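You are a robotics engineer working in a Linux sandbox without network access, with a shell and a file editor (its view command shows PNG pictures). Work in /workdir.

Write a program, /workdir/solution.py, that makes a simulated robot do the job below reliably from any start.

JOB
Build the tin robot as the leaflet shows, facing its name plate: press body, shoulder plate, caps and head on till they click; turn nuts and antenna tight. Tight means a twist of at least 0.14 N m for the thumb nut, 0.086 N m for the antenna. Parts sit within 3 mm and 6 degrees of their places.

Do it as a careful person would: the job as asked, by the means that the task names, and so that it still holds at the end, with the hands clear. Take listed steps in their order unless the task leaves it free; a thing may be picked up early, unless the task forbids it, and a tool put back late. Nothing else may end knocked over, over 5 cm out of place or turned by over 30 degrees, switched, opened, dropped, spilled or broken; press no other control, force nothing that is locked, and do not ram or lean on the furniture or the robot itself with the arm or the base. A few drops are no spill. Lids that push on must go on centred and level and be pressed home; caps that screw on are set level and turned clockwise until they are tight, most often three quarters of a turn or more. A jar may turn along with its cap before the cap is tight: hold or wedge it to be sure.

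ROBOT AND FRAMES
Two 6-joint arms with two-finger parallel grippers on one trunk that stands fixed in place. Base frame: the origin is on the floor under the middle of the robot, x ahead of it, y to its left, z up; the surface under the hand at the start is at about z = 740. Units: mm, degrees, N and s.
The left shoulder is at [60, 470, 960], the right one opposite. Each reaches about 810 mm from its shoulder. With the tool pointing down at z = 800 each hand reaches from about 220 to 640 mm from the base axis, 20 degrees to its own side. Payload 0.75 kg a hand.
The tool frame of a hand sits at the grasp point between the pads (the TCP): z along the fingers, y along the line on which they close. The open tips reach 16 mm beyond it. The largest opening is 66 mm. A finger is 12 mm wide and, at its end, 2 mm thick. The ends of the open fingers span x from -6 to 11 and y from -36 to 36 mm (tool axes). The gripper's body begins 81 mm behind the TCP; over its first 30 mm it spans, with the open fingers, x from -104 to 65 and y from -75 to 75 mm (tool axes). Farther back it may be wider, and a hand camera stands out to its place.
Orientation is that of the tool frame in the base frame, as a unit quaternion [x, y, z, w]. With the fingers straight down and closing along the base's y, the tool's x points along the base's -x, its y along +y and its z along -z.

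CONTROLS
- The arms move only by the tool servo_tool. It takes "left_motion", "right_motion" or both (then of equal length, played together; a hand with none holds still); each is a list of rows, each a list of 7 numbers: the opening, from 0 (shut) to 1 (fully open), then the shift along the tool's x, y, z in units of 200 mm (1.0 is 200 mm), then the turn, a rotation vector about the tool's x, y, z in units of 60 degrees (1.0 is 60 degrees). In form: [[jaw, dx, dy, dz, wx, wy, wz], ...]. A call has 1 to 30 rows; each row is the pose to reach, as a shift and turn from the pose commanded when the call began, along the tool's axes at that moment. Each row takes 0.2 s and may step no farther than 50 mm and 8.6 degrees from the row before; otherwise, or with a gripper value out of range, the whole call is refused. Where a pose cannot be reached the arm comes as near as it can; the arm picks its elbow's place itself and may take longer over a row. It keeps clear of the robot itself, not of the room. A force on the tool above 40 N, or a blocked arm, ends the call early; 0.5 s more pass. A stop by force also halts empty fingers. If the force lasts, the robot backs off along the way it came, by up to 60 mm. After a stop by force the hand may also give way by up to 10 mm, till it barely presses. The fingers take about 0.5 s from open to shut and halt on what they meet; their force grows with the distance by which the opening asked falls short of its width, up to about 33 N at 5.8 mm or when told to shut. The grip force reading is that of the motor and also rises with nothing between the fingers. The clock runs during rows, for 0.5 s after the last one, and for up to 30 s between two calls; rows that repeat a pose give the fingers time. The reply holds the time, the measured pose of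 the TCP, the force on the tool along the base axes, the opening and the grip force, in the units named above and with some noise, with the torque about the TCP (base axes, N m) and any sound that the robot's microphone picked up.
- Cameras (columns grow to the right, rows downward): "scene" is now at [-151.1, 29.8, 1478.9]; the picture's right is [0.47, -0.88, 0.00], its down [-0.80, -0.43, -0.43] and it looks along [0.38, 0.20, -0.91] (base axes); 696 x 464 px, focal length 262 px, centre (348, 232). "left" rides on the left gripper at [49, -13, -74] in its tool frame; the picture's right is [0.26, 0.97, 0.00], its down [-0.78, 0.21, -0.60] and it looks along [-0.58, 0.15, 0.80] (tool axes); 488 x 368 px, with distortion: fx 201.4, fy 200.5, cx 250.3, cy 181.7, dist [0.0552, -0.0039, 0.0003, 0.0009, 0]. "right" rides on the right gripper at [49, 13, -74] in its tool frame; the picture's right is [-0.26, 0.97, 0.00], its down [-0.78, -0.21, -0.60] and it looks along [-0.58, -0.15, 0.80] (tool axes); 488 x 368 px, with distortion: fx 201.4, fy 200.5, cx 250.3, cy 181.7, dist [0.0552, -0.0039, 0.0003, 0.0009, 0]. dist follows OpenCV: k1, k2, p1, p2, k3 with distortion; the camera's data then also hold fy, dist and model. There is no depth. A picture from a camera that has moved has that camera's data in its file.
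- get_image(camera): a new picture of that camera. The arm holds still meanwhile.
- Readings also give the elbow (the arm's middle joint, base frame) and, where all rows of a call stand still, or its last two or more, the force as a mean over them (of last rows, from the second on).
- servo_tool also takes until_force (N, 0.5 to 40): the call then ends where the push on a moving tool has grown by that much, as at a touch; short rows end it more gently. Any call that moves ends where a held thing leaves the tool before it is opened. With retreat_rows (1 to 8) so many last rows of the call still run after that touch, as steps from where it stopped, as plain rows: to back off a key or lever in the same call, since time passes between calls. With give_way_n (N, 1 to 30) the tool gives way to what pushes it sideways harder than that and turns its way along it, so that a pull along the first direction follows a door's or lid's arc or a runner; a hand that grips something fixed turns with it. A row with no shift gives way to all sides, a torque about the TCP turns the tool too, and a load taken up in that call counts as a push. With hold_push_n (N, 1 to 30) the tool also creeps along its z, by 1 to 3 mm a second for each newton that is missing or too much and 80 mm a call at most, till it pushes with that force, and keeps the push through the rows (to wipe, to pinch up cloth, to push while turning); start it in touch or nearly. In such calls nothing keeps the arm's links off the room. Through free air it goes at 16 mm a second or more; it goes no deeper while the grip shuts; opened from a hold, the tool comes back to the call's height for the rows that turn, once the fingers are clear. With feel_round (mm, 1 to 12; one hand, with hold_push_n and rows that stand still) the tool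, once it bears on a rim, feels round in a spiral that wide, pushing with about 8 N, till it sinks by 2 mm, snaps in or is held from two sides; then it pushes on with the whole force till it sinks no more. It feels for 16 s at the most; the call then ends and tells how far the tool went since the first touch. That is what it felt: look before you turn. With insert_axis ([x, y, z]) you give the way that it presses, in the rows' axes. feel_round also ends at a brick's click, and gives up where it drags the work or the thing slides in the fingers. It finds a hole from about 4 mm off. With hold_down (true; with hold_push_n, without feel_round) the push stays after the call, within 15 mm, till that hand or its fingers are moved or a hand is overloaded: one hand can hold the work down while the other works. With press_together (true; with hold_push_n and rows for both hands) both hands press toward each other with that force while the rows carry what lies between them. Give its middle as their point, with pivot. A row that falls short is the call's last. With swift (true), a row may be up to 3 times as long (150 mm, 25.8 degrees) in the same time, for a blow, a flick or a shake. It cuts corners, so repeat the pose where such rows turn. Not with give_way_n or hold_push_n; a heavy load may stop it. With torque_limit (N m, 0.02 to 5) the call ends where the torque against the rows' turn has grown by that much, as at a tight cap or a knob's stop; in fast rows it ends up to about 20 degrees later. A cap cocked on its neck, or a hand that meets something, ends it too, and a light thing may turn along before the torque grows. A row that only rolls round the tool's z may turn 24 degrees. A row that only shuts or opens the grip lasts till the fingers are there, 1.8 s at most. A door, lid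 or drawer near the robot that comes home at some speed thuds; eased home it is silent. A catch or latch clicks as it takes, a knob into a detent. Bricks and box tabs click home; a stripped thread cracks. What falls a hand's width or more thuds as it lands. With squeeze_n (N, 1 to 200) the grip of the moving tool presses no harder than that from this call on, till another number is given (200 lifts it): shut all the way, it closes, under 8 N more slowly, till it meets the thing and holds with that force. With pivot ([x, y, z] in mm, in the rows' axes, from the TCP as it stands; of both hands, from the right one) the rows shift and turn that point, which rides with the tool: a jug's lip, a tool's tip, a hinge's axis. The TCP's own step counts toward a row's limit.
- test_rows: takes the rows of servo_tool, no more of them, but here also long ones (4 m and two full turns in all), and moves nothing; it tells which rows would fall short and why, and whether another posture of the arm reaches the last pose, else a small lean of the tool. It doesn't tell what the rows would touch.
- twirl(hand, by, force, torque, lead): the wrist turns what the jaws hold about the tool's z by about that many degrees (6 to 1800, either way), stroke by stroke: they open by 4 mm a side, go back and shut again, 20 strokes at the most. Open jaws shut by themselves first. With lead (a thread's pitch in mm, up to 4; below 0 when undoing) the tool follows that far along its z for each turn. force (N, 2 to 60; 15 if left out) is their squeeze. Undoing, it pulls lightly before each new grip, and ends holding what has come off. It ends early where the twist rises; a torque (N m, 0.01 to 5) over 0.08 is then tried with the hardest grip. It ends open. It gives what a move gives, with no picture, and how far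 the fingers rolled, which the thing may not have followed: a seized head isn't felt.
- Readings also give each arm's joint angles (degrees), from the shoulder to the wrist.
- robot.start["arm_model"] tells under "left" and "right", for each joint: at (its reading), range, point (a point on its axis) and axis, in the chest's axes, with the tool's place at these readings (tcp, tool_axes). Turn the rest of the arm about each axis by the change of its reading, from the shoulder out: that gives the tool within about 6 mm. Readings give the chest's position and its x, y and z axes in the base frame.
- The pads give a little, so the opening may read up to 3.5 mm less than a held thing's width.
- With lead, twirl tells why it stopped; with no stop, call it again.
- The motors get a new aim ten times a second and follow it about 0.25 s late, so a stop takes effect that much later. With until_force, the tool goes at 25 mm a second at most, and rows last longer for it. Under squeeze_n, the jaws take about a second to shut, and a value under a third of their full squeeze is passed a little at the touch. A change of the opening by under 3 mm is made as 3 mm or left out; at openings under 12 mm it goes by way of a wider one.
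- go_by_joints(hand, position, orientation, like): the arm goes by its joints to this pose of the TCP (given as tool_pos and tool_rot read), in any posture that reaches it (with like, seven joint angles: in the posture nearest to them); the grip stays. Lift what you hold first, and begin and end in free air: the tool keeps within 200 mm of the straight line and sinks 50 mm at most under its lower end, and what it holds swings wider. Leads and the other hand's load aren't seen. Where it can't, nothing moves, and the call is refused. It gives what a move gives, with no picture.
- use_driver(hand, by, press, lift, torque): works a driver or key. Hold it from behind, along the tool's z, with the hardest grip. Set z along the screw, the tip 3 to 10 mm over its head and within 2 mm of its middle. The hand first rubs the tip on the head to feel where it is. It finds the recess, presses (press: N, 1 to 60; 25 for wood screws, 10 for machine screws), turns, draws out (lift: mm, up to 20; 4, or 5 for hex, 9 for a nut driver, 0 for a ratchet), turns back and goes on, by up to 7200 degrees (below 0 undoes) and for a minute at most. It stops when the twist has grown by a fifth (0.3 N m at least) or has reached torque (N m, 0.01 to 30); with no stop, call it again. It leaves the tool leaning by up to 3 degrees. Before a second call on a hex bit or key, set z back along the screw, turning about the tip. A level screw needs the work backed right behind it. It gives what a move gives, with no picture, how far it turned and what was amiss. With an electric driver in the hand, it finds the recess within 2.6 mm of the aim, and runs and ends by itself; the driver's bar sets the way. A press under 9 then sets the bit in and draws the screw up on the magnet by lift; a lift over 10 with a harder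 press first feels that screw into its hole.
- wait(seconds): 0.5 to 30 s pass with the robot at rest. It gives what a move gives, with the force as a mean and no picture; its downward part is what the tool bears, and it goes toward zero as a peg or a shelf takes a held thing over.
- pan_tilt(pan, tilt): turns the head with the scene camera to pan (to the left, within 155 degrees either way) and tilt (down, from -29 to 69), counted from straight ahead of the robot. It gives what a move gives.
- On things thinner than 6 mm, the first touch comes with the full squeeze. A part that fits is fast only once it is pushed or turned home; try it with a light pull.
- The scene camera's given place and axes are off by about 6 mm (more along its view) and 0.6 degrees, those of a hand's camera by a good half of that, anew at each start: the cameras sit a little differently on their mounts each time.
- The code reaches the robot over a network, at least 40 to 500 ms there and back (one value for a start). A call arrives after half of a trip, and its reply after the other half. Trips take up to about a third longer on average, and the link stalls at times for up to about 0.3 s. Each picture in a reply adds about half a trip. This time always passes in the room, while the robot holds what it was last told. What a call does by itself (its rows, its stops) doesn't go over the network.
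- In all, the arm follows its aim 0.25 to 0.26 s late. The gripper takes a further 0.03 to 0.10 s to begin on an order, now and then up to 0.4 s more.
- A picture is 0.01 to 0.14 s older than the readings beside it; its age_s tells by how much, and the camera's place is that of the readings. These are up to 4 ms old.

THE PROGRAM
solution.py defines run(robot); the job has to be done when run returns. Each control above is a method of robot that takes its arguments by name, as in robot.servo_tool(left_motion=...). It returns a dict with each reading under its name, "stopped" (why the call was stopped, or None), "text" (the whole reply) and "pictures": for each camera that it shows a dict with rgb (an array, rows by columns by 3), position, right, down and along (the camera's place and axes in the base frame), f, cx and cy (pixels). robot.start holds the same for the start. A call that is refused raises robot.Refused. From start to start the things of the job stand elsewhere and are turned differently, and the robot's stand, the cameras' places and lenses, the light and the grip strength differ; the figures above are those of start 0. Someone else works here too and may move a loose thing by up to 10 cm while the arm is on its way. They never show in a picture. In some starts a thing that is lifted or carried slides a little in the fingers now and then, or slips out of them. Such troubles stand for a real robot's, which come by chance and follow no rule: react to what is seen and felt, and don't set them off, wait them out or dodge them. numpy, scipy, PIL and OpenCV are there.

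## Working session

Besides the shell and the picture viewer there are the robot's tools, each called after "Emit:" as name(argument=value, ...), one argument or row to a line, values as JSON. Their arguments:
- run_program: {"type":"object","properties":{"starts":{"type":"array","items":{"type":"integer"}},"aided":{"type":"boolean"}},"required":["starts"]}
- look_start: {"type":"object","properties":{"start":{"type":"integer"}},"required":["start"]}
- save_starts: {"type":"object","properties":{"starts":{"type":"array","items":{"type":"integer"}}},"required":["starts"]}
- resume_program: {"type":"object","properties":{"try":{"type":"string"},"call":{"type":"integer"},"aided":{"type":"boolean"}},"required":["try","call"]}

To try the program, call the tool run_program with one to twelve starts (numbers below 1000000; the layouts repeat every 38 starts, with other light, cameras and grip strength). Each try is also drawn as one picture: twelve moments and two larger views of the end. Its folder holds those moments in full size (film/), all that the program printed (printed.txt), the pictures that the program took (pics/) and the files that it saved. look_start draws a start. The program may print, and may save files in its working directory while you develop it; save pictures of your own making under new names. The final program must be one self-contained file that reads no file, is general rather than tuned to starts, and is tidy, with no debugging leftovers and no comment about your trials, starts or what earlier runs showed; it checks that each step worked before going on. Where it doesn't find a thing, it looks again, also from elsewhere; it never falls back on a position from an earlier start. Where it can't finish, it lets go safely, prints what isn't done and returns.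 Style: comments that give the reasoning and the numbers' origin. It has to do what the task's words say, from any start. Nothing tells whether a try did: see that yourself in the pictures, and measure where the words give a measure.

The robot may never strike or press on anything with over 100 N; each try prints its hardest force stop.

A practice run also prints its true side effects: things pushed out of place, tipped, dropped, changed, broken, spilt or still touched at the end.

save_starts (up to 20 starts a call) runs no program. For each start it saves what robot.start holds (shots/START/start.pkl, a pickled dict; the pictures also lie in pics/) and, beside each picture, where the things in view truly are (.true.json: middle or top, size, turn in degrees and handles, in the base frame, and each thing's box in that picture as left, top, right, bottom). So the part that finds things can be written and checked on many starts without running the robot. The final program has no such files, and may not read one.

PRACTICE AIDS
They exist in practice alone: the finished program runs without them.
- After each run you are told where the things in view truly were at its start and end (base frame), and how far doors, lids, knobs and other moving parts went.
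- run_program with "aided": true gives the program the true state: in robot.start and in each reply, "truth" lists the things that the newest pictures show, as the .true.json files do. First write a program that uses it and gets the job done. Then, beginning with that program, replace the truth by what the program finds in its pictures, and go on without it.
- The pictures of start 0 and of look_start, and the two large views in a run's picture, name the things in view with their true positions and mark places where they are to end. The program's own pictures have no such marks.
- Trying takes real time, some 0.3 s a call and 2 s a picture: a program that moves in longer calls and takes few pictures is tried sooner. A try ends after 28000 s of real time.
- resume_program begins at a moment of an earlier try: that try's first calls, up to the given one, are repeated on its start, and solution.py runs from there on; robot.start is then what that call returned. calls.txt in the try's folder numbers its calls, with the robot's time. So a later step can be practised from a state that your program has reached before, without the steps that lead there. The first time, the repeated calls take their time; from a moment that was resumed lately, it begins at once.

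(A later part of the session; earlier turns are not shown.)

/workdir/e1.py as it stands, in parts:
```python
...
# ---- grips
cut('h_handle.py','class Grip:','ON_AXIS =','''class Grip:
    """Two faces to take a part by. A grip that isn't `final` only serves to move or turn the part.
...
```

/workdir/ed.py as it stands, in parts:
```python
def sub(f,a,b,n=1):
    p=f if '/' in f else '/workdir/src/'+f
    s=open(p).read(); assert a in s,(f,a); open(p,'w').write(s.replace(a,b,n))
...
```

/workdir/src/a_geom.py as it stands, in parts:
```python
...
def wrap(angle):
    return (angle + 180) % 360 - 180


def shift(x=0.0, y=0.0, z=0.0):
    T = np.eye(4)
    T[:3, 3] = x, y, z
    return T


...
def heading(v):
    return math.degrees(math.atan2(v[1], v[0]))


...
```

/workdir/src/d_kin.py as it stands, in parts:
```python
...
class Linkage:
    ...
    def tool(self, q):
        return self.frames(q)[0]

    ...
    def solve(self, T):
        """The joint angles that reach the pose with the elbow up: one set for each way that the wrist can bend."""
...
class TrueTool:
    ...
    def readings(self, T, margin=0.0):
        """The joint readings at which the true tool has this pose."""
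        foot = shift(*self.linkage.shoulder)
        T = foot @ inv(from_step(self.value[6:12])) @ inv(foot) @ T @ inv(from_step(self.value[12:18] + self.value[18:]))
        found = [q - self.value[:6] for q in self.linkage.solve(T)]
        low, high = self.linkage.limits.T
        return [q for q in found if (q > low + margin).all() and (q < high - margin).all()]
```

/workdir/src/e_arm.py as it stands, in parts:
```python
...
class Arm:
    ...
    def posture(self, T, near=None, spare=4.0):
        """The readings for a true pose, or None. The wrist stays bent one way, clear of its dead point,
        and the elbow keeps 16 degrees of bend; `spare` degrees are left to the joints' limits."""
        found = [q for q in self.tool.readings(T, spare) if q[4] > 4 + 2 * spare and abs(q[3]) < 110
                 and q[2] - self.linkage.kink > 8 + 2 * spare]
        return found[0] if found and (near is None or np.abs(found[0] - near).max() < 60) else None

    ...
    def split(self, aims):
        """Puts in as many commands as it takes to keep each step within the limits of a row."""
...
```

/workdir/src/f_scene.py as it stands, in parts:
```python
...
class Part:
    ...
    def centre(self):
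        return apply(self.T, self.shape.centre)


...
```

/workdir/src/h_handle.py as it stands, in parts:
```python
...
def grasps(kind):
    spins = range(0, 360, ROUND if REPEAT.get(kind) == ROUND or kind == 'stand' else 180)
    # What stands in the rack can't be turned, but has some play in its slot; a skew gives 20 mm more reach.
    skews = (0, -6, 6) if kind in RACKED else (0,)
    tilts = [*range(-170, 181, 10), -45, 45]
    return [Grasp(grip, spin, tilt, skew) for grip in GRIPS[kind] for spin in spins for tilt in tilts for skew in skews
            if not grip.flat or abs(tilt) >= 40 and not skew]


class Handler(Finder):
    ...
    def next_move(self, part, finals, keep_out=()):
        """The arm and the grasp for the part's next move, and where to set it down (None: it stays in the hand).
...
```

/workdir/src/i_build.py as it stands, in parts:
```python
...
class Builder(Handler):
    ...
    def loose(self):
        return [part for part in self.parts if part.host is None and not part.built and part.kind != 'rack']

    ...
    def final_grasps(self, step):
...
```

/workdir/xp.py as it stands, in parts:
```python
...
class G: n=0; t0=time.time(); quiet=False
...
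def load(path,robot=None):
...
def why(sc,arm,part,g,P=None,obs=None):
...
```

```bash
cd /workdir; cat src/g_find.py
```

```text
# ---------------------------------------------------------------------------
# Finding the parts: the scene camera shows where something lies, and a hand's camera what it is.
# ---------------------------------------------------------------------------

def grown(mask, by):
    return cv2.dilate(mask.astype(np.uint8), cv2.getStructuringElement(cv2.MORPH_ELLIPSE, (2 * by + 1,) * 2)) > 0


def opened(mask, size):
    """The mask without what is thinner than `size` pixels."""
    return ndimage.grey_opening(mask, size)


def islands(mask):
    """The mask's connected pieces, the largest first, each as an array of pixels (column, row)."""
    labels, count = ndimage.label(mask, np.ones((3, 3)))
    return sorted((np.argwhere(labels == k + 1)[:, ::-1] for k in range(count)), key=len, reverse=True)


def posed(family, P):
    return [(P @ T, shape) for T, shape in family]


class View:
    """A picture with its camera's pose C, for comparing whole areas of colour."""

    def __init__(self, picture, C):
        self.picture, self.C, self.gains = picture, C, {}
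        self.grid = np.dstack(np.meshgrid(np.arange(picture.width), np.arange(picture.height)))
        self.rays = (picture.rays(self.grid) @ C[:3, :3].T).reshape(picture.height, picture.width, 3)
        # A hole or a small black thing takes on the hue round it, but it is darker than any shadow.
        light = picture.tint[..., 2]
        self.pit = ramp(ndimage.grey_closing(light, 13) - light, 0.3, 0.7)
        self.bare = ramp(np.hypot(*np.moveaxis(picture.tint[..., :2], 2, 0)), 0.16, 0.07) * ramp(light, -1.3, -0.9) * (1 - self.pit)
        self.green = self.bare > 0.4

    def ground(self, uv, height=0.0):
        """Where the pixels lie on a level this far above the table."""
        rays = self.picture.rays(uv) @ self.C[:3, :3].T
        return self.C[:3, 3] + rays * (TABLE_Z + height - self.C[2, 3]) / np.minimum(rays[:, 2:], -0.05)

    def pixels(self, points):
        return self.picture.project(apply(inv(self.C), points))

    def paint(self, bodies, window=np.s_[:, :], margin=0.0):
        """The colours that these posed shapes would show in a window of the picture; -1 where there is none."""
        rays = self.rays[window].reshape(-1, 3)
        depth, colours = (TABLE_Z - 10 - self.C[2, 3]) / np.minimum(rays[:, 2], -1e-6), np.full(len(rays), -1)
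        for T, shape in bodies:
            d, c = (shape if margin else shape.painted).cast(apply(inv(T), self.C[:3, 3]), rays @ T[:3, :3], margin)
            colours[d < depth] = c[d < depth]
            depth = np.minimum(depth, d)
        return colours.reshape(self.rays[window].shape[:2])

    def window(self, bodies, samples=999):
        """The part of the picture that holds the shapes, thinned out to about so many samples a side."""
        uv = self.pixels(np.concatenate([apply(T, shape.vertices) for T, shape in bodies]))
        low, high = (np.clip(c, 0, [self.picture.width, self.picture.height]).astype(int) for c in (uv.min(0) - 1, uv.max(0) + 2))
        step = 1 + (high - low).max() // samples
        return np.s_[low[1]:high[1]:step, low[0]:high[0]:step]

    def gain(self, colour):
        """What a pixel says for a shape that has this colour there: 1.3 if it has it too, -1 if it is bare table."""
        if colour not in self.gains:
            like = self.picture.likeness
            if colour == HOLE:
                # A hole shows its dark wall or the table, but not the bright paint round it.
                gain = 0.3 + np.maximum(1 - np.max([like(c) for c in (RED, BLUE, YELLOW, ORANGE)], axis=0), self.pit)
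            elif colour == BLACK:
                gain = 0.3 + np.maximum(like(colour), self.pit) - 1.3 * self.bare
            else:
                # Steel mirrors the table, so the table's colour says less against it.
                gain = 0.3 + like(colour) * (1 - self.pit) - (0.7 if colour == STEEL else 1.3) * self.bare
            self.gains[colour] = gain.astype(np.float32)
        return self.gains[colour]


class Draft:
    """One answer to what a blob is: a part with its riders, at the pose P."""

    def __init__(self, part, family, rest, P):
        self.part, self.family, self.rest, self.P = part, family, rest, P

    def settle(self, view, blob):
        """Slides the draft to where it explains the most. Returns False if its size or main colour rules it out."""
        # The first pass only centres it, since its size in the picture changes with its place.
        for nudges in ([0], np.linspace(-0.4, 0.4, 9)):
            bodies = posed(self.family, self.P)
            window = view.window(bodies, 3 * len(nudges) + 10)
            colours, area = view.paint(bodies, window), window[0].step ** 2
            uv, colours = view.grid[window][colours >= 0], colours[colours >= 0]
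            main = np.bincount(np.r_[colours, TABLE]).argmax()
            # Of a steel part, the blob may hold no more than the face that doesn't mirror the table.
            if not (0.35 < len(uv) * area / len(blob) < (5 if main == STEEL else 2.8)
                    and view.picture.likeness(main)[blob[:, 1], blob[:, 0]].mean() > 0.12):
                return False
            shifts = blob.mean(0) - uv.mean(0) + np.array(list(product(nudges, nudges))) * math.sqrt(len(uv) * area)
            gains = area * sum(sample(view.gain(c), uv[colours == c][:, None] + shifts).sum(0) for c in np.unique(colours))
            self.gain = gains.max()
            self.move(view, view.pixels(apply(self.P, self.part.shape.centre)) + shifts[gains.argmax()], self.P)
        return True

    def move(self, view, uv, P):
        """Lays the draft on the table with its middle at a pixel, turned as P is."""
        M = P @ inv(self.rest)
        spot = view.ground(uv, apply(self.rest, self.part.shape.centre)[2] - TABLE_Z)[0]
        self.P = shift(*spot[:2]) @ turn(Z, heading([M[0, 0] + M[1, 1], M[1, 0] - M[0, 1]])) @ self.rest

    def sharpen(self, view, fingers):
        """Fits the draft's edges, with some freedom off the table for a camera that isn't calibrated yet."""
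        middle = shift(*apply(self.P, self.part.shape.centre))
        guess = Guess(middle)
        sightings = [Sighting(view.picture, shape, [inv(view.C), guess, inv(middle) @ T]) for T, shape in posed(self.family, self.P)]
        Belief((guess, [4, 4, 5, 2, 2, 9])).fit(sightings + fingers, (8, 4, 2))
        self.support = max(s.support for s in sightings)
        self.show(view, guess.value @ inv(middle) @ self.P)

    def show(self, view, fitted):
        """Paints the draft at the pose that was fitted, and sums up what the picture says for it."""
        self.fitted, bodies = fitted, posed(self.family, fitted)
        self.move(view, view.pixels(apply(fitted, self.part.shape.centre)), fitted)
        window = view.window(bodies)
        self.colours = np.full(view.green.shape, -1)
        self.colours[window] = view.paint(bodies, window)
        self.gain = sum(view.gain(c)[self.colours == c].sum() for c in np.unique(self.colours) if c >= 0)
        self.quality = self.gain / 1.3 / max((self.colours >= 0).sum(), 1)
        return self

    def reversed(self, view):
        """The draft turned end for end within the same outline, so that only its marks can tell the two apart."""
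        middle = self.part.shape.centre
        fitted = self.fitted @ shift(*middle) @ turn(self.rest[2, :3], 180) @ shift(*-middle)
        return Draft(self.part, self.family, self.rest, None).show(view, fitted)

    def same(self, other):
        if other.rest is not self.rest:
            return False
        repeat = REPEAT.get(self.part.kind, 360) if abs(self.rest[2, 2]) > 0.9 else 180 if self.part.kind in ENDS_ALIKE else 360
        return abs(wrap(heading((self.P @ inv(other.P))[:3, 0]) * 360 / repeat)) * repeat / 360 < 20

    def lead_over(self, other, view):
        """How many pixels speak for this draft against the other, leaving out slivers along the edges."""
        differ = opened(self.colours != other.colours, 2)
        own, rival = self.colours[differ], other.colours[differ]
        # Brightness counts for a third, as it changes with the shade.
        mine, theirs, seen = (tint * [1, 1, 0.3] for tint in (TINTS[own], TINTS[rival], view.picture.tint[differ]))
        votes = ((2 * seen - mine - theirs) * (mine - theirs)).sum(1) / (((mine - theirs) ** 2).sum(1) + 1e-6)
        holes = (own == HOLE) * 1 - (rival == HOLE)
        return np.where(holes, holes * (2 * view.pit[differ] - 1), np.clip(votes, -1, 1)).sum()


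class Finder(Scene):
    # Till the parts are found, the hands stay above the tallest of them, the stand's rods.
    UNKNOWN = (shift(500, 0, TABLE_Z), Shape(box(1000, 2000, 0, 100, BLACK)))
    SURE = 12       # A wrong draft leads by a few pixels at the most.
    sought = ()     # The parts that the last search did not find.
    scene_error = np.eye(4)     # The scene camera's true pose in the frame of its given one.

    def family(self, root):
        return [(inv(root.T) @ part.T, part.shape) for part in self.kit if part.root is root]

    def missing(self):
        return [part for part in self.kit if part.host is None and not part.guess]

    def identify(self, view, blob, fingers):
        """The draft that explains the blob best, with its lead over the next best; None if there is none."""
        ways = {(part.kind, *(up.round(1) + 0)): (part, up) for part in self.kit if part.host is None for up in part.ups}
        drafts = []
        for part, up in ways.values():
            family, rest = self.family(part), resting(part.shape, up)
            for yaw in range(0, REPEAT.get(part.kind, 360) if abs(up[2]) > 0.9 else 360, 15):
                draft = Draft(part, family, rest, None)
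                draft.move(view, blob.mean(0), turn(Z, yaw) @ rest)
                if draft.settle(view, blob):
                    drafts.append(draft)
                elif yaw == 0:
                    break
        best = []
        for draft in sorted(drafts, key=lambda draft: -draft.gain):
            if (sum(other.rest is draft.rest for other in best) < 4 and len(best) < 12
                    and draft.gain > 0.4 * max([other.gain for other in best] + [0]) and not any(map(draft.same, best))):
                best.append(draft)
        for draft in best:
            draft.sharpen(view, fingers)
        best = sorted((draft for draft in best if draft.support > 0.45), key=lambda draft: -draft.gain)
        best[1:1] = [draft.reversed(view) for draft in best[:1]]
        best = [draft for k, draft in enumerate(best) if not any(map(draft.same, best[:k]))]
        for draft in best:
            draft.lead = min((draft.lead_over(other, view) for other in best if other is not draft), default=99)
        note_drafts(view, blob, best)
        return max(best, key=lambda draft: draft.lead, default=None)

    def beyond_table(self, points):
        return (points[..., :2] @ self.table[:, :2].T + self.table[:, 2]).max(-1)

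    def scan(self, arm, point, hunches):
        """Finds what the arm's last picture shows besides the known parts.

        A thing that is partly hidden, or that could as well be another, waits for a better view. If there
        is such a thing near the point, its place is returned, and what it seems to be is added to `hunches`."""
        picture, C = arm.picture, arm.T @ arm.mount.value
        known = sorted((part for part in self.parts if not isinstance(part.root.host, Arm)
                        and 0 < apply(inv(C), part.centre)[2] < 330
                        and picture.inside(picture.project(apply(inv(C), part.centre)))), key=lambda part: -part.shape.radius)
        if known:
            found = self.fit([arm], known, (8, 4, 2), 20)
            known = [part for part in known if found[part] > FOUND or part in self.hidden or part.built]
        view, fingers = View(picture, arm.T @ arm.mount.value), self.fingers(arm, arm)
        hiding = [(view.C @ follow(s.chain)[0], s.shape) for s in fingers]
        blocked = grown(view.paint(hiding, margin=1.0) >= 0, 3) | ~picture.inside(view.grid, 2)
        # The leaflet's place is known only roughly, so its outline is taken from the picture: a wide area without green.
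        behind = (view.paint(self.fixtures[:2], margin=15.0) >= 0) & grown(opened(~opened(view.green, 5), 35), 3)
        behind |= self.beyond_table(view.ground(view.grid)).reshape(blocked.shape) > 60
        rest = ~view.green & ~blocked & ~behind & (view.paint([(part.T, part.shape) for part in known], margin=3.0) < 0)
        tried = []

        def blobs(mask):
            for blob in islands(opened(mask, 2)):
                spot = view.ground(blob.mean(0), 12)[0]
                # The smallest part covers 200 square millimetres, and steel may show only by half.
                if (len(blob) > 30 and len(blob) * (apply(inv(view.C), spot)[2] / picture.f[0]) ** 2 > 100
                        and np.linalg.norm(spot - view.C[:3, 3]) < 330 and self.beyond_table(spot) < 10):
                    yield blob, spot, np.linalg.norm(view.ground(blob, 12) - point, axis=1).min() < 35

        # Things that overlap in the picture are told apart by their colours.
        for colour in (None, BLUE, RED, YELLOW, WOOD, BLACK, None):
            for blob, spot, wanted in blobs(rest if colour is None else rest & (picture.likeness(colour) > 0.5)):
                if not self.missing() or any(np.linalg.norm(spot - other) < 8 for other in tried):
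                    continue
                tried.append(spot)
                draft = self.identify(view, blob, fingers)
                # A piece of a large part can look like a small one, so a small one has to be seen whole.
                if (not draft or draft.lead <= self.SURE and not wanted
                        or grown(blocked, 1)[draft.colours >= 0].mean() > 0.2 * (draft.part.shape.radius > 45)):
                    continue
                part = self.adopt(arm, draft, known)
                if part and draft.lead > self.SURE:
                    known += [member for member in self.kit if member.root is part]
                    rest &= ~grown(draft.colours >= 0, 3)
                    note('  found', part.kind, part.centre, part.T[2, :3], heading(part.T[:3, 0]))
                elif part:
                    hunches.append((draft.lead, part, part.T))
                    self.forget(part)
        return next((spot for _, spot, wanted in blobs(rest) if wanted and self.missing()), None)

    def adopt(self, arm, draft, seen):
        """Takes the draft for a known part of its kind that should be near there, or else for a missing one."""
        kin = [part for part in self.kit if part.kind == draft.part.kind and part.host is None and part not in seen]
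        spot = apply(draft.P, draft.part.shape.centre)
        kin = [part for part in kin if part.guess and np.linalg.norm(part.centre - spot) < 45] + [part for part in kin if not part.guess]
        if not kin:
            return None
        part, saved = kin[0], self.belief.save()
        before = dict(vars(part))
        self.lay(part, draft.P, 25, 10)
        # The right shape has some 70 to 85 % of its edges in the picture, a wrong one up to 55 %.
        if self.fit([arm], [member for member in self.kit if member.root is part], (4, 2))[part] > 0.6:
            return part
        self.belief.restore(saved)
        vars(part).update(before)
        return None

    def viewpoint(self, arm, point, yaws, pitches):
        facing = heading(point - arm.linkage.shoulder)
        for yaw, pitch, distance in product(yaws, pitches, (225, 255, 290)):
            q = arm.posture(self.aimed(arm, point, downward(point, facing + yaw, pitch), distance, (0, -0.4)))
            if q is not None and self.gaps(arm, arm.balls(q, Arm.FULL), self.obstacles(), ()).min() > 15:
                return q
        return None

    def inspect(self, point):
        """Looks at a point from above, then from round about, till it is clear what lies there."""
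        arms = sorted(self.arms, key=lambda arm: np.linalg.norm(point - arm.linkage.shoulder) + 120 * self.parked(arm))
        hunches, aslant, views = [], (30, 20, 10, 0, 40), 0
        for arm, (yaws, pitches) in product(arms, (((0, 25, -25), (0, 12, 25, 40)), ((60, 40), aslant), ((-60, -40), aslant),
                                                   ((0, 15, -15), aslant), ((130, 100), aslant), ((-130, -100), aslant))):
            q = self.viewpoint(arm, point, yaws, pitches) if views < 6 else None
            if q is not None:
                self.park(arm.other)
                self.travel(arm, q, Arm.FULL)
                arm.shoot()
                note_view(self, arm, point)
                point, views = self.scan(arm, point, hunches), views + 1
                if point is None:
                    return
        for _, part, T in sorted(hunches, key=lambda hunch: -hunch[0])[:1]:
            if not part.guess:
                note('  hunch', part.kind, T[:3, 3])
                self.lay(part, T, 6, 4)

    def overview(self):
        """A picture of the whole table, with the pixels that the arms cover."""
        picture = Picture(self.robot.get_image(camera='scene')['pictures']['scene'])
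        view = View(picture, picture.read @ self.scene_error)
        view.arms = np.zeros_like(view.green)
        for *centre, radius in np.concatenate([arm.balls() for arm in self.arms]):
            way = centre - view.C[:3, 3]
            view.arms |= view.rays @ unit(way) > math.cos((radius + 25) / np.linalg.norm(way))
        return view

    def map_table(self, view):
        """The table is the hull of the largest green area, and the leaflet the largest white area on it."""
        top = cv2.convexHull(islands(opened(view.green, 3))[0].astype(np.int32))
        self.table = ConvexHull(view.ground(top)[:, :2]).equations
        tint = view.picture.tint
        white = (tint[..., 0] + tint[..., 1] > 0.15) & (np.abs(tint[..., 0] - tint[..., 1]) < 0.2) & (tint[..., 2] > 0.05)
        white &= cv2.fillConvexPoly(np.zeros(white.shape, np.uint8), top, 1) > 0
        sheet = islands(ndimage.binary_closing(white, np.ones((3, 3))))[0]
        foot = view.ground([(u, sheet[sheet[:, 0] == u, 1].max() + 0.5) for u in np.unique(sheet[:, 0])])
        # Parts in front of the leaflet notch its foot line, so the line that the most points lie on is taken.
        lines = [(a, unit(b - a)) for a, b in zip(foot, foot[len(foot) // 3:])]
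        near = max((np.abs(np.cross(way, foot - a)[:, 2]) < 6 for a, way in lines), key=np.sum)
        slope, offset = np.polyfit(foot[near, 1], foot[near, 0], 1)
        y = (foot[near, 1].min() + foot[near, 1].max()) / 2
        self.fixtures[1:] = [(shift(slope * y + offset, y, TABLE_Z) @ turn(Z, -heading([1, slope])), LEAFLET)]

    def calibrate(self, view):
        """The hands' cameras have placed the parts to some 2 mm, which tells where the scene camera truly is."""
        camera = Guess(view.C)
        Belief((camera, [6, 6, 10, 0.6, 0.6, 0.6])).fit(
            [Sighting(view.picture, part.shape, [Back(camera), part.T]) for part in self.parts], (9, 6, 3, 2))
        self.scene_error = inv(view.picture.read) @ camera.value
        note('scene', to_step(self.scene_error), self.fixtures[1][0][:2, 3])
        self.map_table(View(view.picture, camera.value))
        note('leaflet', self.fixtures[1][0][:2, 3])

    def gone(self, view, part):
        """Whether the scene picture shows bare table where the part should be, give or take 15 mm."""
        bodies = posed(self.family(part), part.T)
        window = view.window(bodies)
        own = view.paint(bodies, window) >= 0
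        return own.any() and grown(opened(~view.green, 2), 4)[window][own].mean() < 0.4

    def leads(self, view):
        """Points at which the scene picture shows something besides the known parts."""
        known = view.paint([body for body in self.obstacles() if body is not self.UNKNOWN], margin=9.0) >= 0
        inside = self.beyond_table(view.ground(view.grid)).reshape(known.shape) < -8
        blobs = islands(opened(~view.green & inside & ~known & ~view.arms, 2))
        return [view.ground(blob.mean(0), 12)[0] for blob in blobs if len(blob) > 7]

    def blind_spots(self, view):
        """Points round which the scene picture doesn't show all of the table, the most hidden first."""
        grid = np.array(list(product(range(220, 800, 95), range(-650, 800, 95), [TABLE_Z + 12])))
        round_about = (grid[:, None] + np.array(list(product(*[range(-45, 46, 15)] * 2, [-12])))).reshape(-1, 3)
        free = self.beyond_table(round_about) < 0
        for T, shape in self.obstacles():
            if shape is not self.UNKNOWN[1]:
                free &= shape.gaps(apply(inv(T), round_about + 5 * Z), np.zeros(len(free))) > 12
        hidden = (sample(~view.green * np.float32(1), view.pixels(round_about)) * free).reshape(len(grid), -1).mean(1)
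        return [grid[k] for k in np.argsort(-hidden) if hidden[k] > 0.03]

    def take_stock(self, needed):
        """Checks that the loose parts are still where they were, and looks for the missing ones.

        Only for the parts that are `needed` does it also search what the scene camera can't see."""
        if self.table is not None:
            view = self.overview()
            for part in self.parts:
                if part.host is None and self.gone(view, part):
                    note('gone', part.kind, part.centre)
                    self.forget(part)
        if not any(part in needed or part not in self.sought for part in self.missing()):
            return
        for arm in self.arms:
            self.park(arm)
        self.left.call('pan_tilt', pan=0, tilt=50)
        view, visited, first = self.overview(), [self.left.T[:3, 3]], self.scene_error is Finder.scene_error
        if first:
            self.map_table(view)

        def fresh(points):
            return [p for p in points if cdist([p], visited).min() > 20
                    and min(np.linalg.norm((p - arm.linkage.shoulder)[:2]) for arm in self.arms) < 800]

        self.fixtures.append(self.UNKNOWN)
        try:
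            while self.missing():
                points = sorted(fresh(self.leads(view)), key=lambda p: np.linalg.norm(p - visited[-1]))
                if not points and any(part in needed for part in self.missing()):
                    points = fresh(self.blind_spots(view))
                if not points:
                    break
                visited.append(points[0])
                note('lead', points[0], len(points), [part.kind for part in self.missing()][:4])
                self.inspect(points[0])
        finally:
            self.fixtures.pop()
        if first:
            self.calibrate(view)
        self.sought = self.missing()
        for part in self.sought:
            self.lose(part)

    def seek(self, arm, part):
        """The part is not where it was thought to be; it may still be in the picture."""
        point, root = part.centre, part.root
        self.forget(root)
        self.scan(arm, point, [])
        if not root.guess:
            raise Trouble('the %s is not where it was' % root.kind)
```

```bash
cd /workdir; cp -r src src_bak3; cat ed.py; grep -n "TROUBLE\| move \|found leg\|site" runs/054_start2/out.txt | cut -c1-150 | head -30; cat > t7.py <<'E'
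from xp import *
G.quiet=True
sc=load('054_start2/ck_197.pkl')
for p in sc.parts: print(p.kind,p.centre.round(),p.built, end=' | ')
print([T[:3,3] for T,s in sc.fixtures])
leg=[p for p in sc.loose() if p.kind=='leg'][0]
for a in sc.arms:
    print(a.side,a.linkage.upper,a.linkage.fore,a.linkage.hand,a.linkage.shoulder)
    f=heading(leg.centre-a.linkage.shoulder)
    for g in grasps('leg'):
        T=leg.T@g.H
        if abs(g.tilt) in (50,60,70,80) and abs(wrap(heading(T[:3,2])-f))<9:
            w=np.linalg.norm(T[:3,3]-T[:3,2]*a.linkage.hand-a.linkage.shoulder)
            print(g.spin,g.tilt,'%.0f'%w,why(sc,a,leg,g))
E
python t7.py
```

```text
def sub(f,a,b,n=1):
    p=f if '/' in f else '/workdir/src/'+f
    s=open(p).read(); assert a in s,(f,a); open(p,'w').write(s.replace(a,b,n))
def cut(f,a,b,new):
    "replace from the start of a up to the start of b (or the end of file)"
    p=f if '/' in f else '/workdir/src/'+f
    s=open(p).read(); i=s.index(a); j=s.index(b,i+1) if b else len(s); open(p,'w').write(s[:i]+new+s[j:])
21:10   found leg [516.08 179.64 763.25] [0. 0. 1.] -0.72
70:22   found leg [672.06  47.17 763.25] [-0. -0.  1.] 1.46
165:47 site [360. 220.] [474.63  28.69]
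166:47 move ring left [0. 0. 6.] 30 0 [362.09  75.11 745.38] [380. 420. 740.]
189:59 move head right [ 0.   0.  20.3] 180 50 [482.49 -94.62 760.82] [368.06 -93.64 743.61]
192:65 CHECKPOINT TROUBLE the head has left the fingers real 154
199:73 site [360. 220.] [475.18  28.94]
204:79 CHECKPOINT TROUBLE the left arm was stopped: stopped in row 16 (left hand): the held thing left the tool; the commanded pose is now the measure
212:88 site [360. 220.] [420.77 121.79]
217:97 site [358.87 214.77] [358.87 214.77]
226:114 move foot left [0. 0. 9.] 180 0 [520.08 264.63 748.43] False
250:140 move foot left [0. 0. 9.] 0 0 [590.82 347.35 748.4 ] False
280:173 move leg left [ 0.  0. 36.] 60 0 [514.61 180.37 763.3 ] False
317:197 CHECKPOINT TROUBLE no hand can get at the leg real 594
318:200 CHECKPOINT TROUBLE no hand can get at the leg real 598
319:203 CHECKPOINT TROUBLE no hand can get at the leg real 602
320:206 CHECKPOINT TROUBLE no hand can get at the leg real 607
321:209 CHECKPOINT TROUBLE no hand can get at the leg real 610
322:212 CHECKPOINT TROUBLE no hand can get at the leg real 614
323:215 CHECKPOINT TROUBLE no hand can get at the leg real 618
stand [359. 215. 791.] True | foot [351. 236. 765.] True | foot [357. 192. 764.] True | leg [362. 238. 795.] True | leg [671.  48. 763.] False | hip [429. 351. 746.] False | nut [605. -55. 747.] False | nut [332.  12. 747.] False | body [597. 530. 768.] False | motor [698. 304. 757.] False | key [614. 178. 764.] False | panel [604. 251. 761.] False | rack [609. 212. 753.] False | shoulder [ 361. -193.  758.] False | arm [ 567. -373.  748.] False | arm [ 396. -357.  748.] False | cap [ 674. -132.  748.] False | cap [ 614. -254.  748.] False | ring [376. 419. 745.] False | head [ 487. -101.  761.] False | crown [ 485. -181.  745.] False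 | antenna [ 584. -144.  747.] False | [array([0., 0., 0.]), array([732.27,  15.92, 740.  ])]
left 305.9043804851444 299.9100198392845 199.7502941174305 [ 60. 470. 960.]
45 -80 556 ik
45 -70 558 ik
45 -60 568 ik
45 -50 586 ik
60 -80 556 ik
60 -70 558 ik
60 -60 568 ik
60 -50 586 ik
225 50 583 ik
225 60 566 ik
225 70 557 ik
225 80 557 ik
240 50 583 ik
240 60 566 ik
240 70 557 ik
240 80 557 ik
right 305.8520884349165 299.97214870717585 199.74831663871413 [  60. -470.  960.]
120 -80 612 ik
120 -70 615 ik
120 -60 625 ik
120 -50 644 ik
135 -80 613 ik
135 -70 615 ik
135 -60 626 ik
135 -50 644 ik
300 50 640 ik
300 60 623 ik
300 70 614 ik
300 80 613 ik
315 50 640 ik
315 60 623 ik
315 70 614 ik
315 80 613 ik
```

```bash
cd /workdir; cat > t7.py <<'E'
from xp import *
G.quiet=True
sc=load('054_start2/ck_197.pkl')
leg=[p for p in sc.loose() if p.kind=='leg'][0]
a=sc.left; print(a.linkage.limits.T,a.linkage.kink,a.tool.value[:12].round(1))
f=heading(leg.centre-a.linkage.shoulder)
for g in grasps('leg'):
    T=leg.T@g.H
    if abs(g.tilt) in (40,45,50,60) and abs(wrap(heading(T[:3,2])-f))<32:
        w=np.linalg.norm(T[:3,3]-T[:3,2]*a.linkage.hand-a.linkage.shoulder)
        print(g.spin,g.tilt,'%.0f'%w,a.linkage.solve(T)[:1],why(sc,a,leg,g))
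E
python t7.py
```

```text
[[-175. -104.    2. -175. -105. -175.]
 [ 175.   70.  178.  175.  126.  175.]] 11.227879638573128 [ 0.4 -0.2  0.3 -1.6 -0.2  2.2 -0.5 -0.1 -0.5  0.1 -0.  -0.1]
30 -60 584 [array([ 27.77,  70.86,  42.2 ,  68.82,  27.  , -82.14])] ik
30 -50 600 [array([ 28.78,  74.99,  27.65,  37.09,  36.96, -50.19])] ik
30 -40 622 [] ik
30 -45 610 [] ik
45 -60 568 [array([ 32.27,  66.28,  51.89,  75.55,   8.72, -80.3 ])] ik
45 -50 586 [array([ 32.63,  68.72,  40.52,  19.29,  22.28, -24.01])] ik
45 -40 611 [] ik
45 -45 598 [array([ 32.83,  72.57,  29.96,  11.86,  33.41, -16.48])] ik
60 -60 568 [array([ 37.1 ,  66.31,  51.82, -75.59,   9.  ,  80.5 ])] ik
60 -50 586 [array([ 36.73,  68.76,  40.44, -19.79,  22.41,  24.67])] ik
60 -40 611 [] ik
60 -45 598 [array([ 36.53,  72.62,  29.85, -12.19,  33.53,  16.96])] ik
75 -60 584 [array([ 41.59,  70.99,  41.94, -68.64,  27.3 ,  82.08])] ik
75 -50 600 [array([ 40.57,  75.2 ,  27.22, -37.15,  37.3 ,  50.35])] ik
75 -40 622 [] ik
75 -45 610 [] ik
210 40 618 [] ik
210 50 597 [array([ 28.61,  73.67,  31.25,  39.17,  35.26, 127.19])] ik
210 60 582 [array([27.63, 70.75, 43.52, 71.09, 26.71, 95.25])] ik
210 45 606 [] ik
225 40 606 [] ik
225 50 583 [array([ 32.56,  67.98,  42.98,  20.91,  20.68, 154.22])] ik
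225 60 566 [array([32.22, 66.25, 53.08, 83.1 ,  8.55, 92.04])] ik
225 45 594 [array([ 32.76,  70.95,  34.09,  12.8 ,  30.97, 162.4 ])] ik
240 40 607 [] ik
240 50 583 [array([  36.8 ,   68.02,   42.9 ,  -21.44,   20.82, -153.53])] ik
240 60 566 [array([ 37.16,  66.28,  53.01, -82.91,   8.83, -92.07])] ik
240 45 594 [array([  36.6 ,   71.  ,   33.99,  -13.15,   31.08, -161.88])] ik
255 40 618 [] ik
255 50 597 [array([  40.75,   73.84,   30.9 ,  -39.23,   35.58, -127.01])] ik
255 60 582 [array([ 41.74,  70.87,  43.27, -70.88,  27.01, -95.33])] ik
255 45 607 [] ik
```

```bash
cd /workdir; cat dry.py; ls lay; python - <<'E'
import json,glob,numpy as np
rows=[]
for s in range(38):
    seen={}
    for f in glob.glob('shots/%d/pics/*.true.json'%s)+glob.glob('lay/%d.json'%s):
        d=json.load(open(f)); d=d['things'] if isinstance(d,dict) else d
        for t in d: seen[t['name'],tuple(np.round(np.array(t['centre'])/12))]=t
    out=[]
    for t in seen.values():
        c=np.array(t['centre'][:2]); r=min(np.hypot(*(c-[60,y])) for y in (470,-470))
        if r>672 and 'leaflet' not in t['name'] and 'table' not in t['name']: out.append('%s %d %s'%(t['name'].split()[-1],r,c.round()))
    print(s,len(seen),'; '.join(out))
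E
```

```text
from xp import *
G.quiet=True
class Stub:
    class Refused(Exception): pass
    def __init__(s,start): s.start=start
def layout(s):
    things=[]
    for c in ('scene','left','right'): things+=json.load(open('/workdir/shots/%d/pics/000_%s.true.json'%(s,c)))['things']
    if os.path.exists('/workdir/lay/%d.json'%s): things+=json.load(open('/workdir/lay/%d.json'%s))
    out=[]
    for t in things:
        if t['name'] in NAME:
            n,T=truth_pose(t)
            if not any(n==m and np.linalg.norm(T[:3,3]-U[:3,3])<8 for m,U in out): out.append((n,T))
    return out
def world(s):
    sc=Job(Stub(pickle.load(open('/workdir/shots/%d/start.pkl'%s,'rb'))))
    L=layout(s); d=dict(L)
    if 'key' in d and 'panel' in d:
        v=d['key'][:3,3]-d['panel'][:3,3]; R=shift(*d['panel'][:2,3],740)@turn(Z,heading(v))@shift(39.5); L.append(('rack',R))
    for n,T in L:
        if n not in RACKED:
            sc.lay(next(p for p in sc.kit if p.kind==n and not p.guess),T)
    p=Picture(sc.robot.start['pictures']['scene']); v=View(p,p.read)
    try: sc.map_table(v)
    except Exception as e: print('map',e)
    front=-sc.table[np.argmin(sc.table[:,0]),2]/sc.table[:,0].min()
    sc.table=hull([(front,-620),(front,790),(front+700,790),(front+700,-620)])
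    return sc
def build_to(sc,k):
    st=sc.built('stand'); site=sc.choose_site()
    if np.linalg.norm(site-st.T[:2,3])>=25: sc.lay(st,shift(*(site-st.T[:2,3]))@st.T)
    for step in sc.steps[:k]:
        step.part=next(p for p in sc.kit if p.kind==step.kind and not p.built); sc.seat(step,[.1]*6); step.done=True
if __name__=='__main__':
  for s in map(int,sys.argv[1:]):
    sc=world(s); o=[]
    if not sc.first('rack').guess or not sc.first('stand').guess: print(s,'no rack/stand'); continue
    build_to(sc,9)
    for k in (9,10):
        step=sc.steps[k]; p=step.part=sc.first(step.kind); f=sc.final_grasps(step)
        H=list(sc.holds(sc.left,p,p.T,sc.obstacles([p,p.host]),f)); A=list(sc.holds(sc.left,p,p.T,sc.obstacles([p,p.host]),grasps(p.kind)))
        d=p.centre-sc.left.linkage.shoulder
        o.append('%s r%d a%d fin%d hold%d %s all%d'%(p.kind,np.hypot(*d[:2]),wrap(heading(p.T[:3,0])-heading(d)),len(f),len(H),sorted({(g.tilt*(1 if g.spin==0 else -1),g.skew) for c,g in H},key=lambda t:abs(t[0])+abs(t[1]))[:2],len(A)))
        sc.seat(step,[.1]*6)
    print(s,'st',int(heading(sc.built('stand').T[:3,0])),' | '.join(o),flush=True)
1.json
2.json
3.json
5.json
0 16 
1 16 disc 680 [ 695. -225.]
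2 16 leg 743 [671.  47.]; nut 685 [605. -55.]
3 16 ring 683 [615. -71.]
4 16 arm 697 [579.   4.]
5 16 stand 679 [554.  -3.]
6 16 
7 16 foot 684 [645. 115.]; nut 711 [625.  37.]
8 16 nut 702 [598.  19.]
9 16 
10 16 
11 16 
12 16 leg 675 [603.  69.]; arm 712 [611. -18.]
13 16 leg 723 [616.   7.]; disc 701 [ 688. -158.]
14 16 
15 16 nut 698 [ 673. -135.]
16 16 
17 16 
18 16 
19 16 
20 16 
21 16 arm 732 [633. -14.]; ring 705 [651.  85.]
22 16 leg 710 [603.  12.]
23 16 
24 16 
25 16 
26 16 stand 683 [557.  -1.]
27 16 
28 16 nut 691 [681. 166.]
29 16 
30 16 
31 16 nut 677 [572. -27.]
32 16 
33 16 leg 684 [560.  -3.]
34 16 
35 16 
36 16 foot 681 [740. 418.]
37 16 disc 698 [622. -55.]
```

Emit:
save_starts(
  starts=[3802,3840,3878,3916,3954],
)

```text
shots/3802: start.pkl, pics/000_scene.true.json, pics/000_right.true.json, pics/000_left.true.json
shots/3840: start.pkl, pics/000_scene.true.json, pics/000_right.true.json, pics/000_left.true.json
shots/3878: start.pkl, pics/000_scene.true.json, pics/000_right.true.json, pics/000_left.true.json
shots/3916: start.pkl, pics/000_scene.true.json, pics/000_right.true.json, pics/000_left.true.json
shots/3954: start.pkl, pics/000_scene.true.json, pics/000_right.true.json, pics/000_left.true.json
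```

```bash
cd /workdir; python - <<'E'
import json,glob,numpy as np,pickle
for s in (2,3802,3840,3878,3916,3954):
    d=json.load(open('shots/%d/pics/000_scene.true.json'%s))['things']; st=pickle.load(open('shots/%d/start.pkl'%s,'rb'))
    print(s,st['chest position'],[(t['name'].split()[-1],np.round(t['centre'][:2]).tolist(),round(t['yaw'])) for t in d if t['name'].split()[-1] in('stand','body','leg','hip','plate')][:5])
E
```

```text
2 [-0.0, -0.0, 960.0] [('stand', [475.0, 29.0], -95), ('leg', [671.0, 47.0], -9), ('leg', [516.0, 180.0], -92), ('plate', [430.0, 351.0], -161), ('body', [598.0, 529.0], 73)]
3802 [-0.1, 0.0, 960.1] [('stand', [475.0, 29.0], -95), ('leg', [671.0, 47.0], -9), ('leg', [516.0, 180.0], -92), ('plate', [430.0, 351.0], -161), ('body', [599.0, 529.0], 73)]
3840 [-0.2, -0.0, 959.9] [('stand', [475.0, 29.0], -95), ('leg', [671.0, 47.0], -9), ('leg', [516.0, 180.0], -92), ('plate', [430.0, 351.0], -161), ('body', [598.0, 529.0], 73)]
3878 [-0.2, 0.1, 960.0] [('stand', [475.0, 29.0], -95), ('leg', [671.0, 47.0], -9), ('leg', [516.0, 180.0], -92), ('plate', [430.0, 351.0], -161), ('body', [599.0, 529.0], 73)]
3916 [-0.0, -0.1, 960.0] [('stand', [475.0, 29.0], -95), ('leg', [671.0, 47.0], -9), ('leg', [516.0, 180.0], -92), ('plate', [430.0, 351.0], -161), ('body', [599.0, 529.0], 73)]
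3954 [-0.0, -0.2, 960.0] [('stand', [475.0, 29.0], -95), ('leg', [671.0, 47.0], -9), ('leg', [516.0, 180.0], -92), ('plate', [430.0, 351.0], -161), ('body', [599.0, 529.0], 73)]
```

```bash
cd /workdir; python - <<'E'
from ed import *
sub('d_kin.py','''        low, high = self.linkage.limits.T
        return [q for q in found if (q > low + margin).all() and (q < high - margin).all()]''',
'''        # The shoulder's limit is what ends the reach on the table, so less is kept in hand there.
        margin = margin * np.array([1, 0.25, 1, 1, 1, 1])
        low, high = self.linkage.limits.T
        return [q for q in found if (q > low + margin).all() and (q < high - margin).all()]''')
sub('h_handle.py','tilts = [*range(-170, 181, 10), -45, 45]','tilts = [*range(-170, 181, 10), -55, -45, 45, 55]')
E
cat > t7.py <<'E'
from xp import *
G.quiet=True
sc=load('054_start2/ck_197.pkl')
leg=[p for p in sc.loose() if p.kind=='leg'][0]
step=sc.steps[3]; step.part=leg
for dx in (0,4,8,12):
    sc.lay(leg,shift(dx*.82,-dx*.57)@leg.T if dx==0 else shift(4*.82,-4*.57)@leg.T)
    t=time.time()
    try:
        a,g,P=sc.next_move(leg,sc.final_grasps(step)); print(dx,a.side,g.spin,g.tilt,g.slew,P[:3,3],P[2,2],a.posture(leg.T@g.H),time.time()-t)
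    except Trouble as e: print(dx,e,time.time()-t)
E
python t7.py; sed -n 186,216p runs/054_start2/out.txt | cut -c1-200
```

```text
0 left 240 50 0 [498.62 191.21 741.58] 0.9848077530103125 [  36.32   68.34   42.3   -19.5    21.08 -156.11] 0.15040135383605957
4 left 60 -55 0 [500. 195. 740.] 0.9999999944839243 [ 36.36  68.54  43.74 -30.26  15.53  34.38] 0.30084872245788574
8 no hand can get at the leg 0.2756519317626953
12 no hand can get at the leg 0.2687373161315918
56     fit l ring 0.48/93 jump 3.0
56   in hand [ 1.51 -2.54  0.49  0.82  0.66 -0.03] 28.80
57   set down miss [ 3.8  -0.55  0.95  0.04  0.5   0.14] [-2.   1.5  8. ]
59 move head right [ 0.   0.  20.3] 180 50 [482.49 -94.62 760.82] [368.06 -93.64 743.61]
62     fit r head 0.84/157 jump 1.0
63   grasp miss [-0.92  0.06 -0.7   0.08 -0.01  0.18] [-4.4 -3.6  2.1] [ 0.01 -0.03 -0.02  0.12  0.05 -0.12]
65 CHECKPOINT TROUBLE the head has left the fingers real 154
71 lead [504.24 -98.84 752.  ] 1 ['head']
73 CHECKPOINT view real 169
73     fit r stand 0.84/108 key 0.00/0 foot 0.00/0 leg 0.00/0 leg 0.76/24 antenna 0.65/44 crown 0.85/45 cap 0.54/5 cap 0.86/24 nut 0.85/21 jump 1.0
73     blob 3100 [496. -96.] head y+ -55 g3596 q0.95 l275 | head z+ 126 g3262 q0.85 l-275 | head z+ -53 g3345 q0.87 l-320
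73     fit r head 0.81/86 jump 0.1
73   found head [ 487.52 -101.56  760.8 ] [-0.  1. -0.] -55.07
73 site [360. 220.] [475.18  28.94]
73 drag 1 135 -20
76     fit l stand 0.54/317 jump 1.1
77   grasp miss [-0.24  0.2  -0.76  0.04 -0.25 -0.07] [-6.7  5.3  1.7] [ 0.   -0.09  0.22  0.09 -0.16 -0.06]
79   >> servo_tool stopped in row 16 (left hand): the held thing left the tool; the commanded pose is now the measured one
79 CHECKPOINT TROUBLE the left arm was stopped: stopped in row 16 (left hand): the held thing left the tool; the commanded pose is now the measured one real 189
82 gone stand [474.84  28.62 791.32]
86 lead [414.72 120.17 752.  ] 1 ['stand']
88 CHECKPOINT view real 203
88     fit l rack 0.83/45 shoulder 0.00/0 head 0.83/41 key 0.00/0 panel 0.73/53 foot 0.84/126 motor 0.74/59 leg 0.67/37 nut 0.81/41 jump 1.0
88     blob 13182 [411. 132.] stand z+ -76 g15339 q0.88 l428 | stand z+ 103 g15077 q0.86 l-428
88     fit l stand 0.71/184 jump 0.4
88   found stand [420.74 121.79 791.26] [0. 0. 1.] -76.06
88 site [360. 220.] [420.77 121.79]
88 drag 1 120 -20
90     fit l stand 0.52/365 jump 1.4
91   grasp miss [-0.68 -0.29  0.93 -0.03 -0.14 -0.13] [-3.5  3.5  2.7] [ 0.02 -0.04  0.18  0.06 -0.22  0.02]
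97     fit l stand 0.78/175 jump 0.6
```

```bash
cd /workdir; grep -n -A14 "^#6[345] " runs/054_start2/log.txt | grep "^[0-9]*.#\|right_open\|right_gripper\|right_tool_pos" | cut -c1-100; grep -n "move body" -A7 runs/054_start5/out.txt | sed 's/  */ /g' | cut -c1-170 | head -50
```

```text
866:#63 servo_tool {'right_motion': 8} real 2.5
876-right_tool_pos: [480.1, -87.9, 773.7]
880-right_opening: 66.0
888:#64 servo_tool {'right_motion': 1} real 2.4
899-right_tool_pos: [481.0, -87.3, 773.3]
912:#65 servo_tool {'right_motion': 3} real 2.8
922-right_tool_pos: [483.5, -87.8, 804.9]
926-right_opening: 47.0
516:416 move body left [-38. -13. 66.] 0 -90 [399.95 376.1 767.91] [363.87 356.92 768.01]
517-419 fit l body 0.85/70 jump 0.2
518-420 grasp miss [-0.92 0.35 -0.84 -0.06 -0.18 -0. ] [0.5 0.8 2.7] [ 0.07 0.05 0.03 0.02 -0.01 0.25]
519-423 CHECKPOINT TROUBLE the fingers shut to 0.0 mm on the body real 1554
520:427 move body left [-38. -13. 66.] 0 -90 [399.67 375.96 767.91] [363.87 356.92 768.01]
521-429 fit l body 0.01/71 jump 0.1
522-429 fit l motor 0.00/0 jump 0.0
523-429 blob 13269 [391. 382.] body y+ -157 g15836 q0.92 l0 | body y+ 22 g15755 q0.92 l0 | body y- -157 g13586 q0.80 l-303
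524-429 fit l body 0.62/133 jump 0.0
525-429 blob 6296 [522. 376.] 
526-429 blob 244 [231. 521.] 
527-429 CHECKPOINT TROUBLE the body is not where it was real 1561
--
538:439 move body left [-38. -13. 66.] 0 -90 [394.51 353.62 767.97] [363.87 356.92 768. ]
539-441 fit l body 0.85/69 jump 0.3
540-442 grasp miss [ 0.03 0.51 -0.31 -0.03 -0.1 0.22] [0.7 0.5 0.7] [ 0.09 0.02 0.06 -0.03 -0.01 0.24]
541-445 CHECKPOINT TROUBLE the fingers shut to 0.0 mm on the body real 1593
542:449 move body left [-38. -13. 66.] 0 -90 [394.34 353.39 767.98] [363.87 356.92 768.01]
543-451 fit l body 0.01/67 jump 0.2
544-451 fit l panel 0.83/26 motor 0.00/0 jump 0.7
545-451 blob 17433 [381. 360.] 
546-451 blob 3599 [516. 351.] 
547-451 blob 255 [231. 507.] 
548-451 CHECKPOINT TROUBLE the body is not where it was real 1602
549-457 lead [397.53 345.29 752. ] 1 ['body']
--
559:461 move body left [ 38. -13. 66.] 0 -50 [387.58 335.71 767.99] [399.09 370.28 744.86]
560-463 fit l body 0.77/186 jump 1.3
561-464 grasp miss [-0.45 -1.34 -0.8 0.31 0.12 0.02] [-3.9 2.6 8. ] [-0.01 0.02 0.07 0.05 0.03 0.12]
562-467 fit l body 0.75/215 jump 1.9
563-467 in hand [ 0.24 1.26 -1.23 0.3 -0.34 1.13] 3.60
564-469 fit l body 0.69/211 jump 3.4
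565-469 in hand [ 0.71 -1.01 -1.95 0.41 -0.69 1.83] 3.60
566-470 set down miss [-0.57 1.11 0.95 -0.14 0.03 0.33] [-0.5 0.3 6.3]
567:472 move body left [ 0. 0. 62.] 180 0 [397.52 370.16 776. ] False
568-474 fit l body 0.83/207 jump 1.8
569-475 grasp miss [-0.65 -0.24 0.01 0.15 0.01 -0.08] [2.1 0.5 2.6] [-0.05 0.03 0.05 0.09 0.01 0.08]
570-478 fit l body 0.79/261 jump 0.6
571-478 in hand [ 1.07 -0.19 0.09 -0.21 0.08 -0.15] 55.60
572-478 CHECKPOINT held body real 1670
573-480 fit l body 0.80/261 hip 0.00/0 stand 0.86/30 foot 0.00/0 foot 0.00/0 leg 0.00/0 leg 0.00/0 nut 0.00/0 nut 0.00/0 jump 0.7
574-480 in hand [ 1.01 -0.05 -0.11 -0.05 0.15 -0.15] 55.60
```

```bash
cd /workdir; python - <<'E'
import cv2,numpy as np
d='runs/054_start5/'
im=[cv2.imread(d+f) for f in ('ov_0419l.jpg','ov_0429l.jpg','ov_0441l.jpg','ov_0463l.jpg')]
im=[cv2.resize(i,(640,482)) for i in im]
cv2.imwrite('v/a.png',np.vstack([np.hstack(im[:2]),np.hstack(im[2:])]))
E
grep -n "found body\|blob.*body" runs/054_start5/out.txt | sed 's/  */ /g' | cut -c1-170; python - <<'E'
import json
print([(t['centre'],t['yaw'],t['tilt']) for t in json.load(open('/workdir/lay/5.json')) if 'body' in t['name']])
E
sed -n 899,930p runs/054_start2/log.txt | grep right_ | cut -c1-80
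```

```text
3:8 blob 9081 [396. 372.] body y+ -153 g11003 q0.98 l7 | body y+ 26 g11005 q0.98 l-7 | body y+ -63 g9858 q0.82 l-860
14:10 blob 8583 [402. 384.] body y+ -153 g10187 q0.95 l105 | body y+ 26 g10156 q0.95 l-105
16:10 found body [397.48 375.27 767.98] [0. 1. 0.] -153.38
523:429 blob 13269 [391. 382.] body y+ -157 g15836 q0.92 l0 | body y+ 22 g15755 q0.92 l0 | body y- -157 g13586 q0.80 l-303
531:437 blob 9872 [395. 349.] body y+ -157 g11373 q0.94 l0 | body y+ 22 g11392 q0.95 l0 | body y+ -67 g10385 q0.76 l-1023
535:439 blob 8637 [397. 361.] body y+ -156 g10297 q0.95 l104 | body y+ 23 g10265 q0.94 l-104 | body y+ -69 g9477 q0.78 l-931
537:439 found body [394.51 353.62 767.97] [0. 1. 0.] -156.95
552:459 blob 9489 [388. 335.] body y+ -157 g11415 q0.93 l0 | body y+ 22 g11443 q0.94 l0 | body y+ 112 g11403 q0.82 l-807
556:461 blob 8768 [390. 343.] body y+ -157 g10653 q0.96 l109 | body y+ 22 g10620 q0.96 l-109 | body y+ -70 g9716 q0.78 l-960
558:461 found body [387.58 335.71 767.99] [0. 1. 0.] -157.38
[([397.0, 374.0, 768.0], -154.0, 90)]
right_tool_pos: [481.0, -87.3, 773.3]
right_tool_rot: [-0.201, 0.916, 0.091, 0.335]
right_contact_force: [-3.8, -2.4, 3.7]
right_mean force: [-3.4, -3.13, 3.64]
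right_ft_torque: [-0.08, -0.01, -0.07]
right_opening: 52.8
right_gripper_force: 32.6
right_joint angles: [46.5, 41.1, 0.0, 96.4, -74.2, 12.6, 91.3]
right_elbow: [226.9, -293.9, 1147.1]
#65 servo_tool {'right_motion': 3} real 2.8
right_tool_pos: [483.5, -87.8, 804.9]
right_tool_rot: [-0.2, 0.916, 0.091, 0.335]
right_contact_force: [2.5, 3.4, -5.0]
right_ft_torque: [0.01, 0.01, -0.04]
right_opening: 47.0
right_gripper_force: 32.6
right_joint angles: [46.3, 37.1, 0.0, 96.4, -58.7, 14.1, 75.2]
right_elbow: [218.1, -305.1, 1163.0]
```

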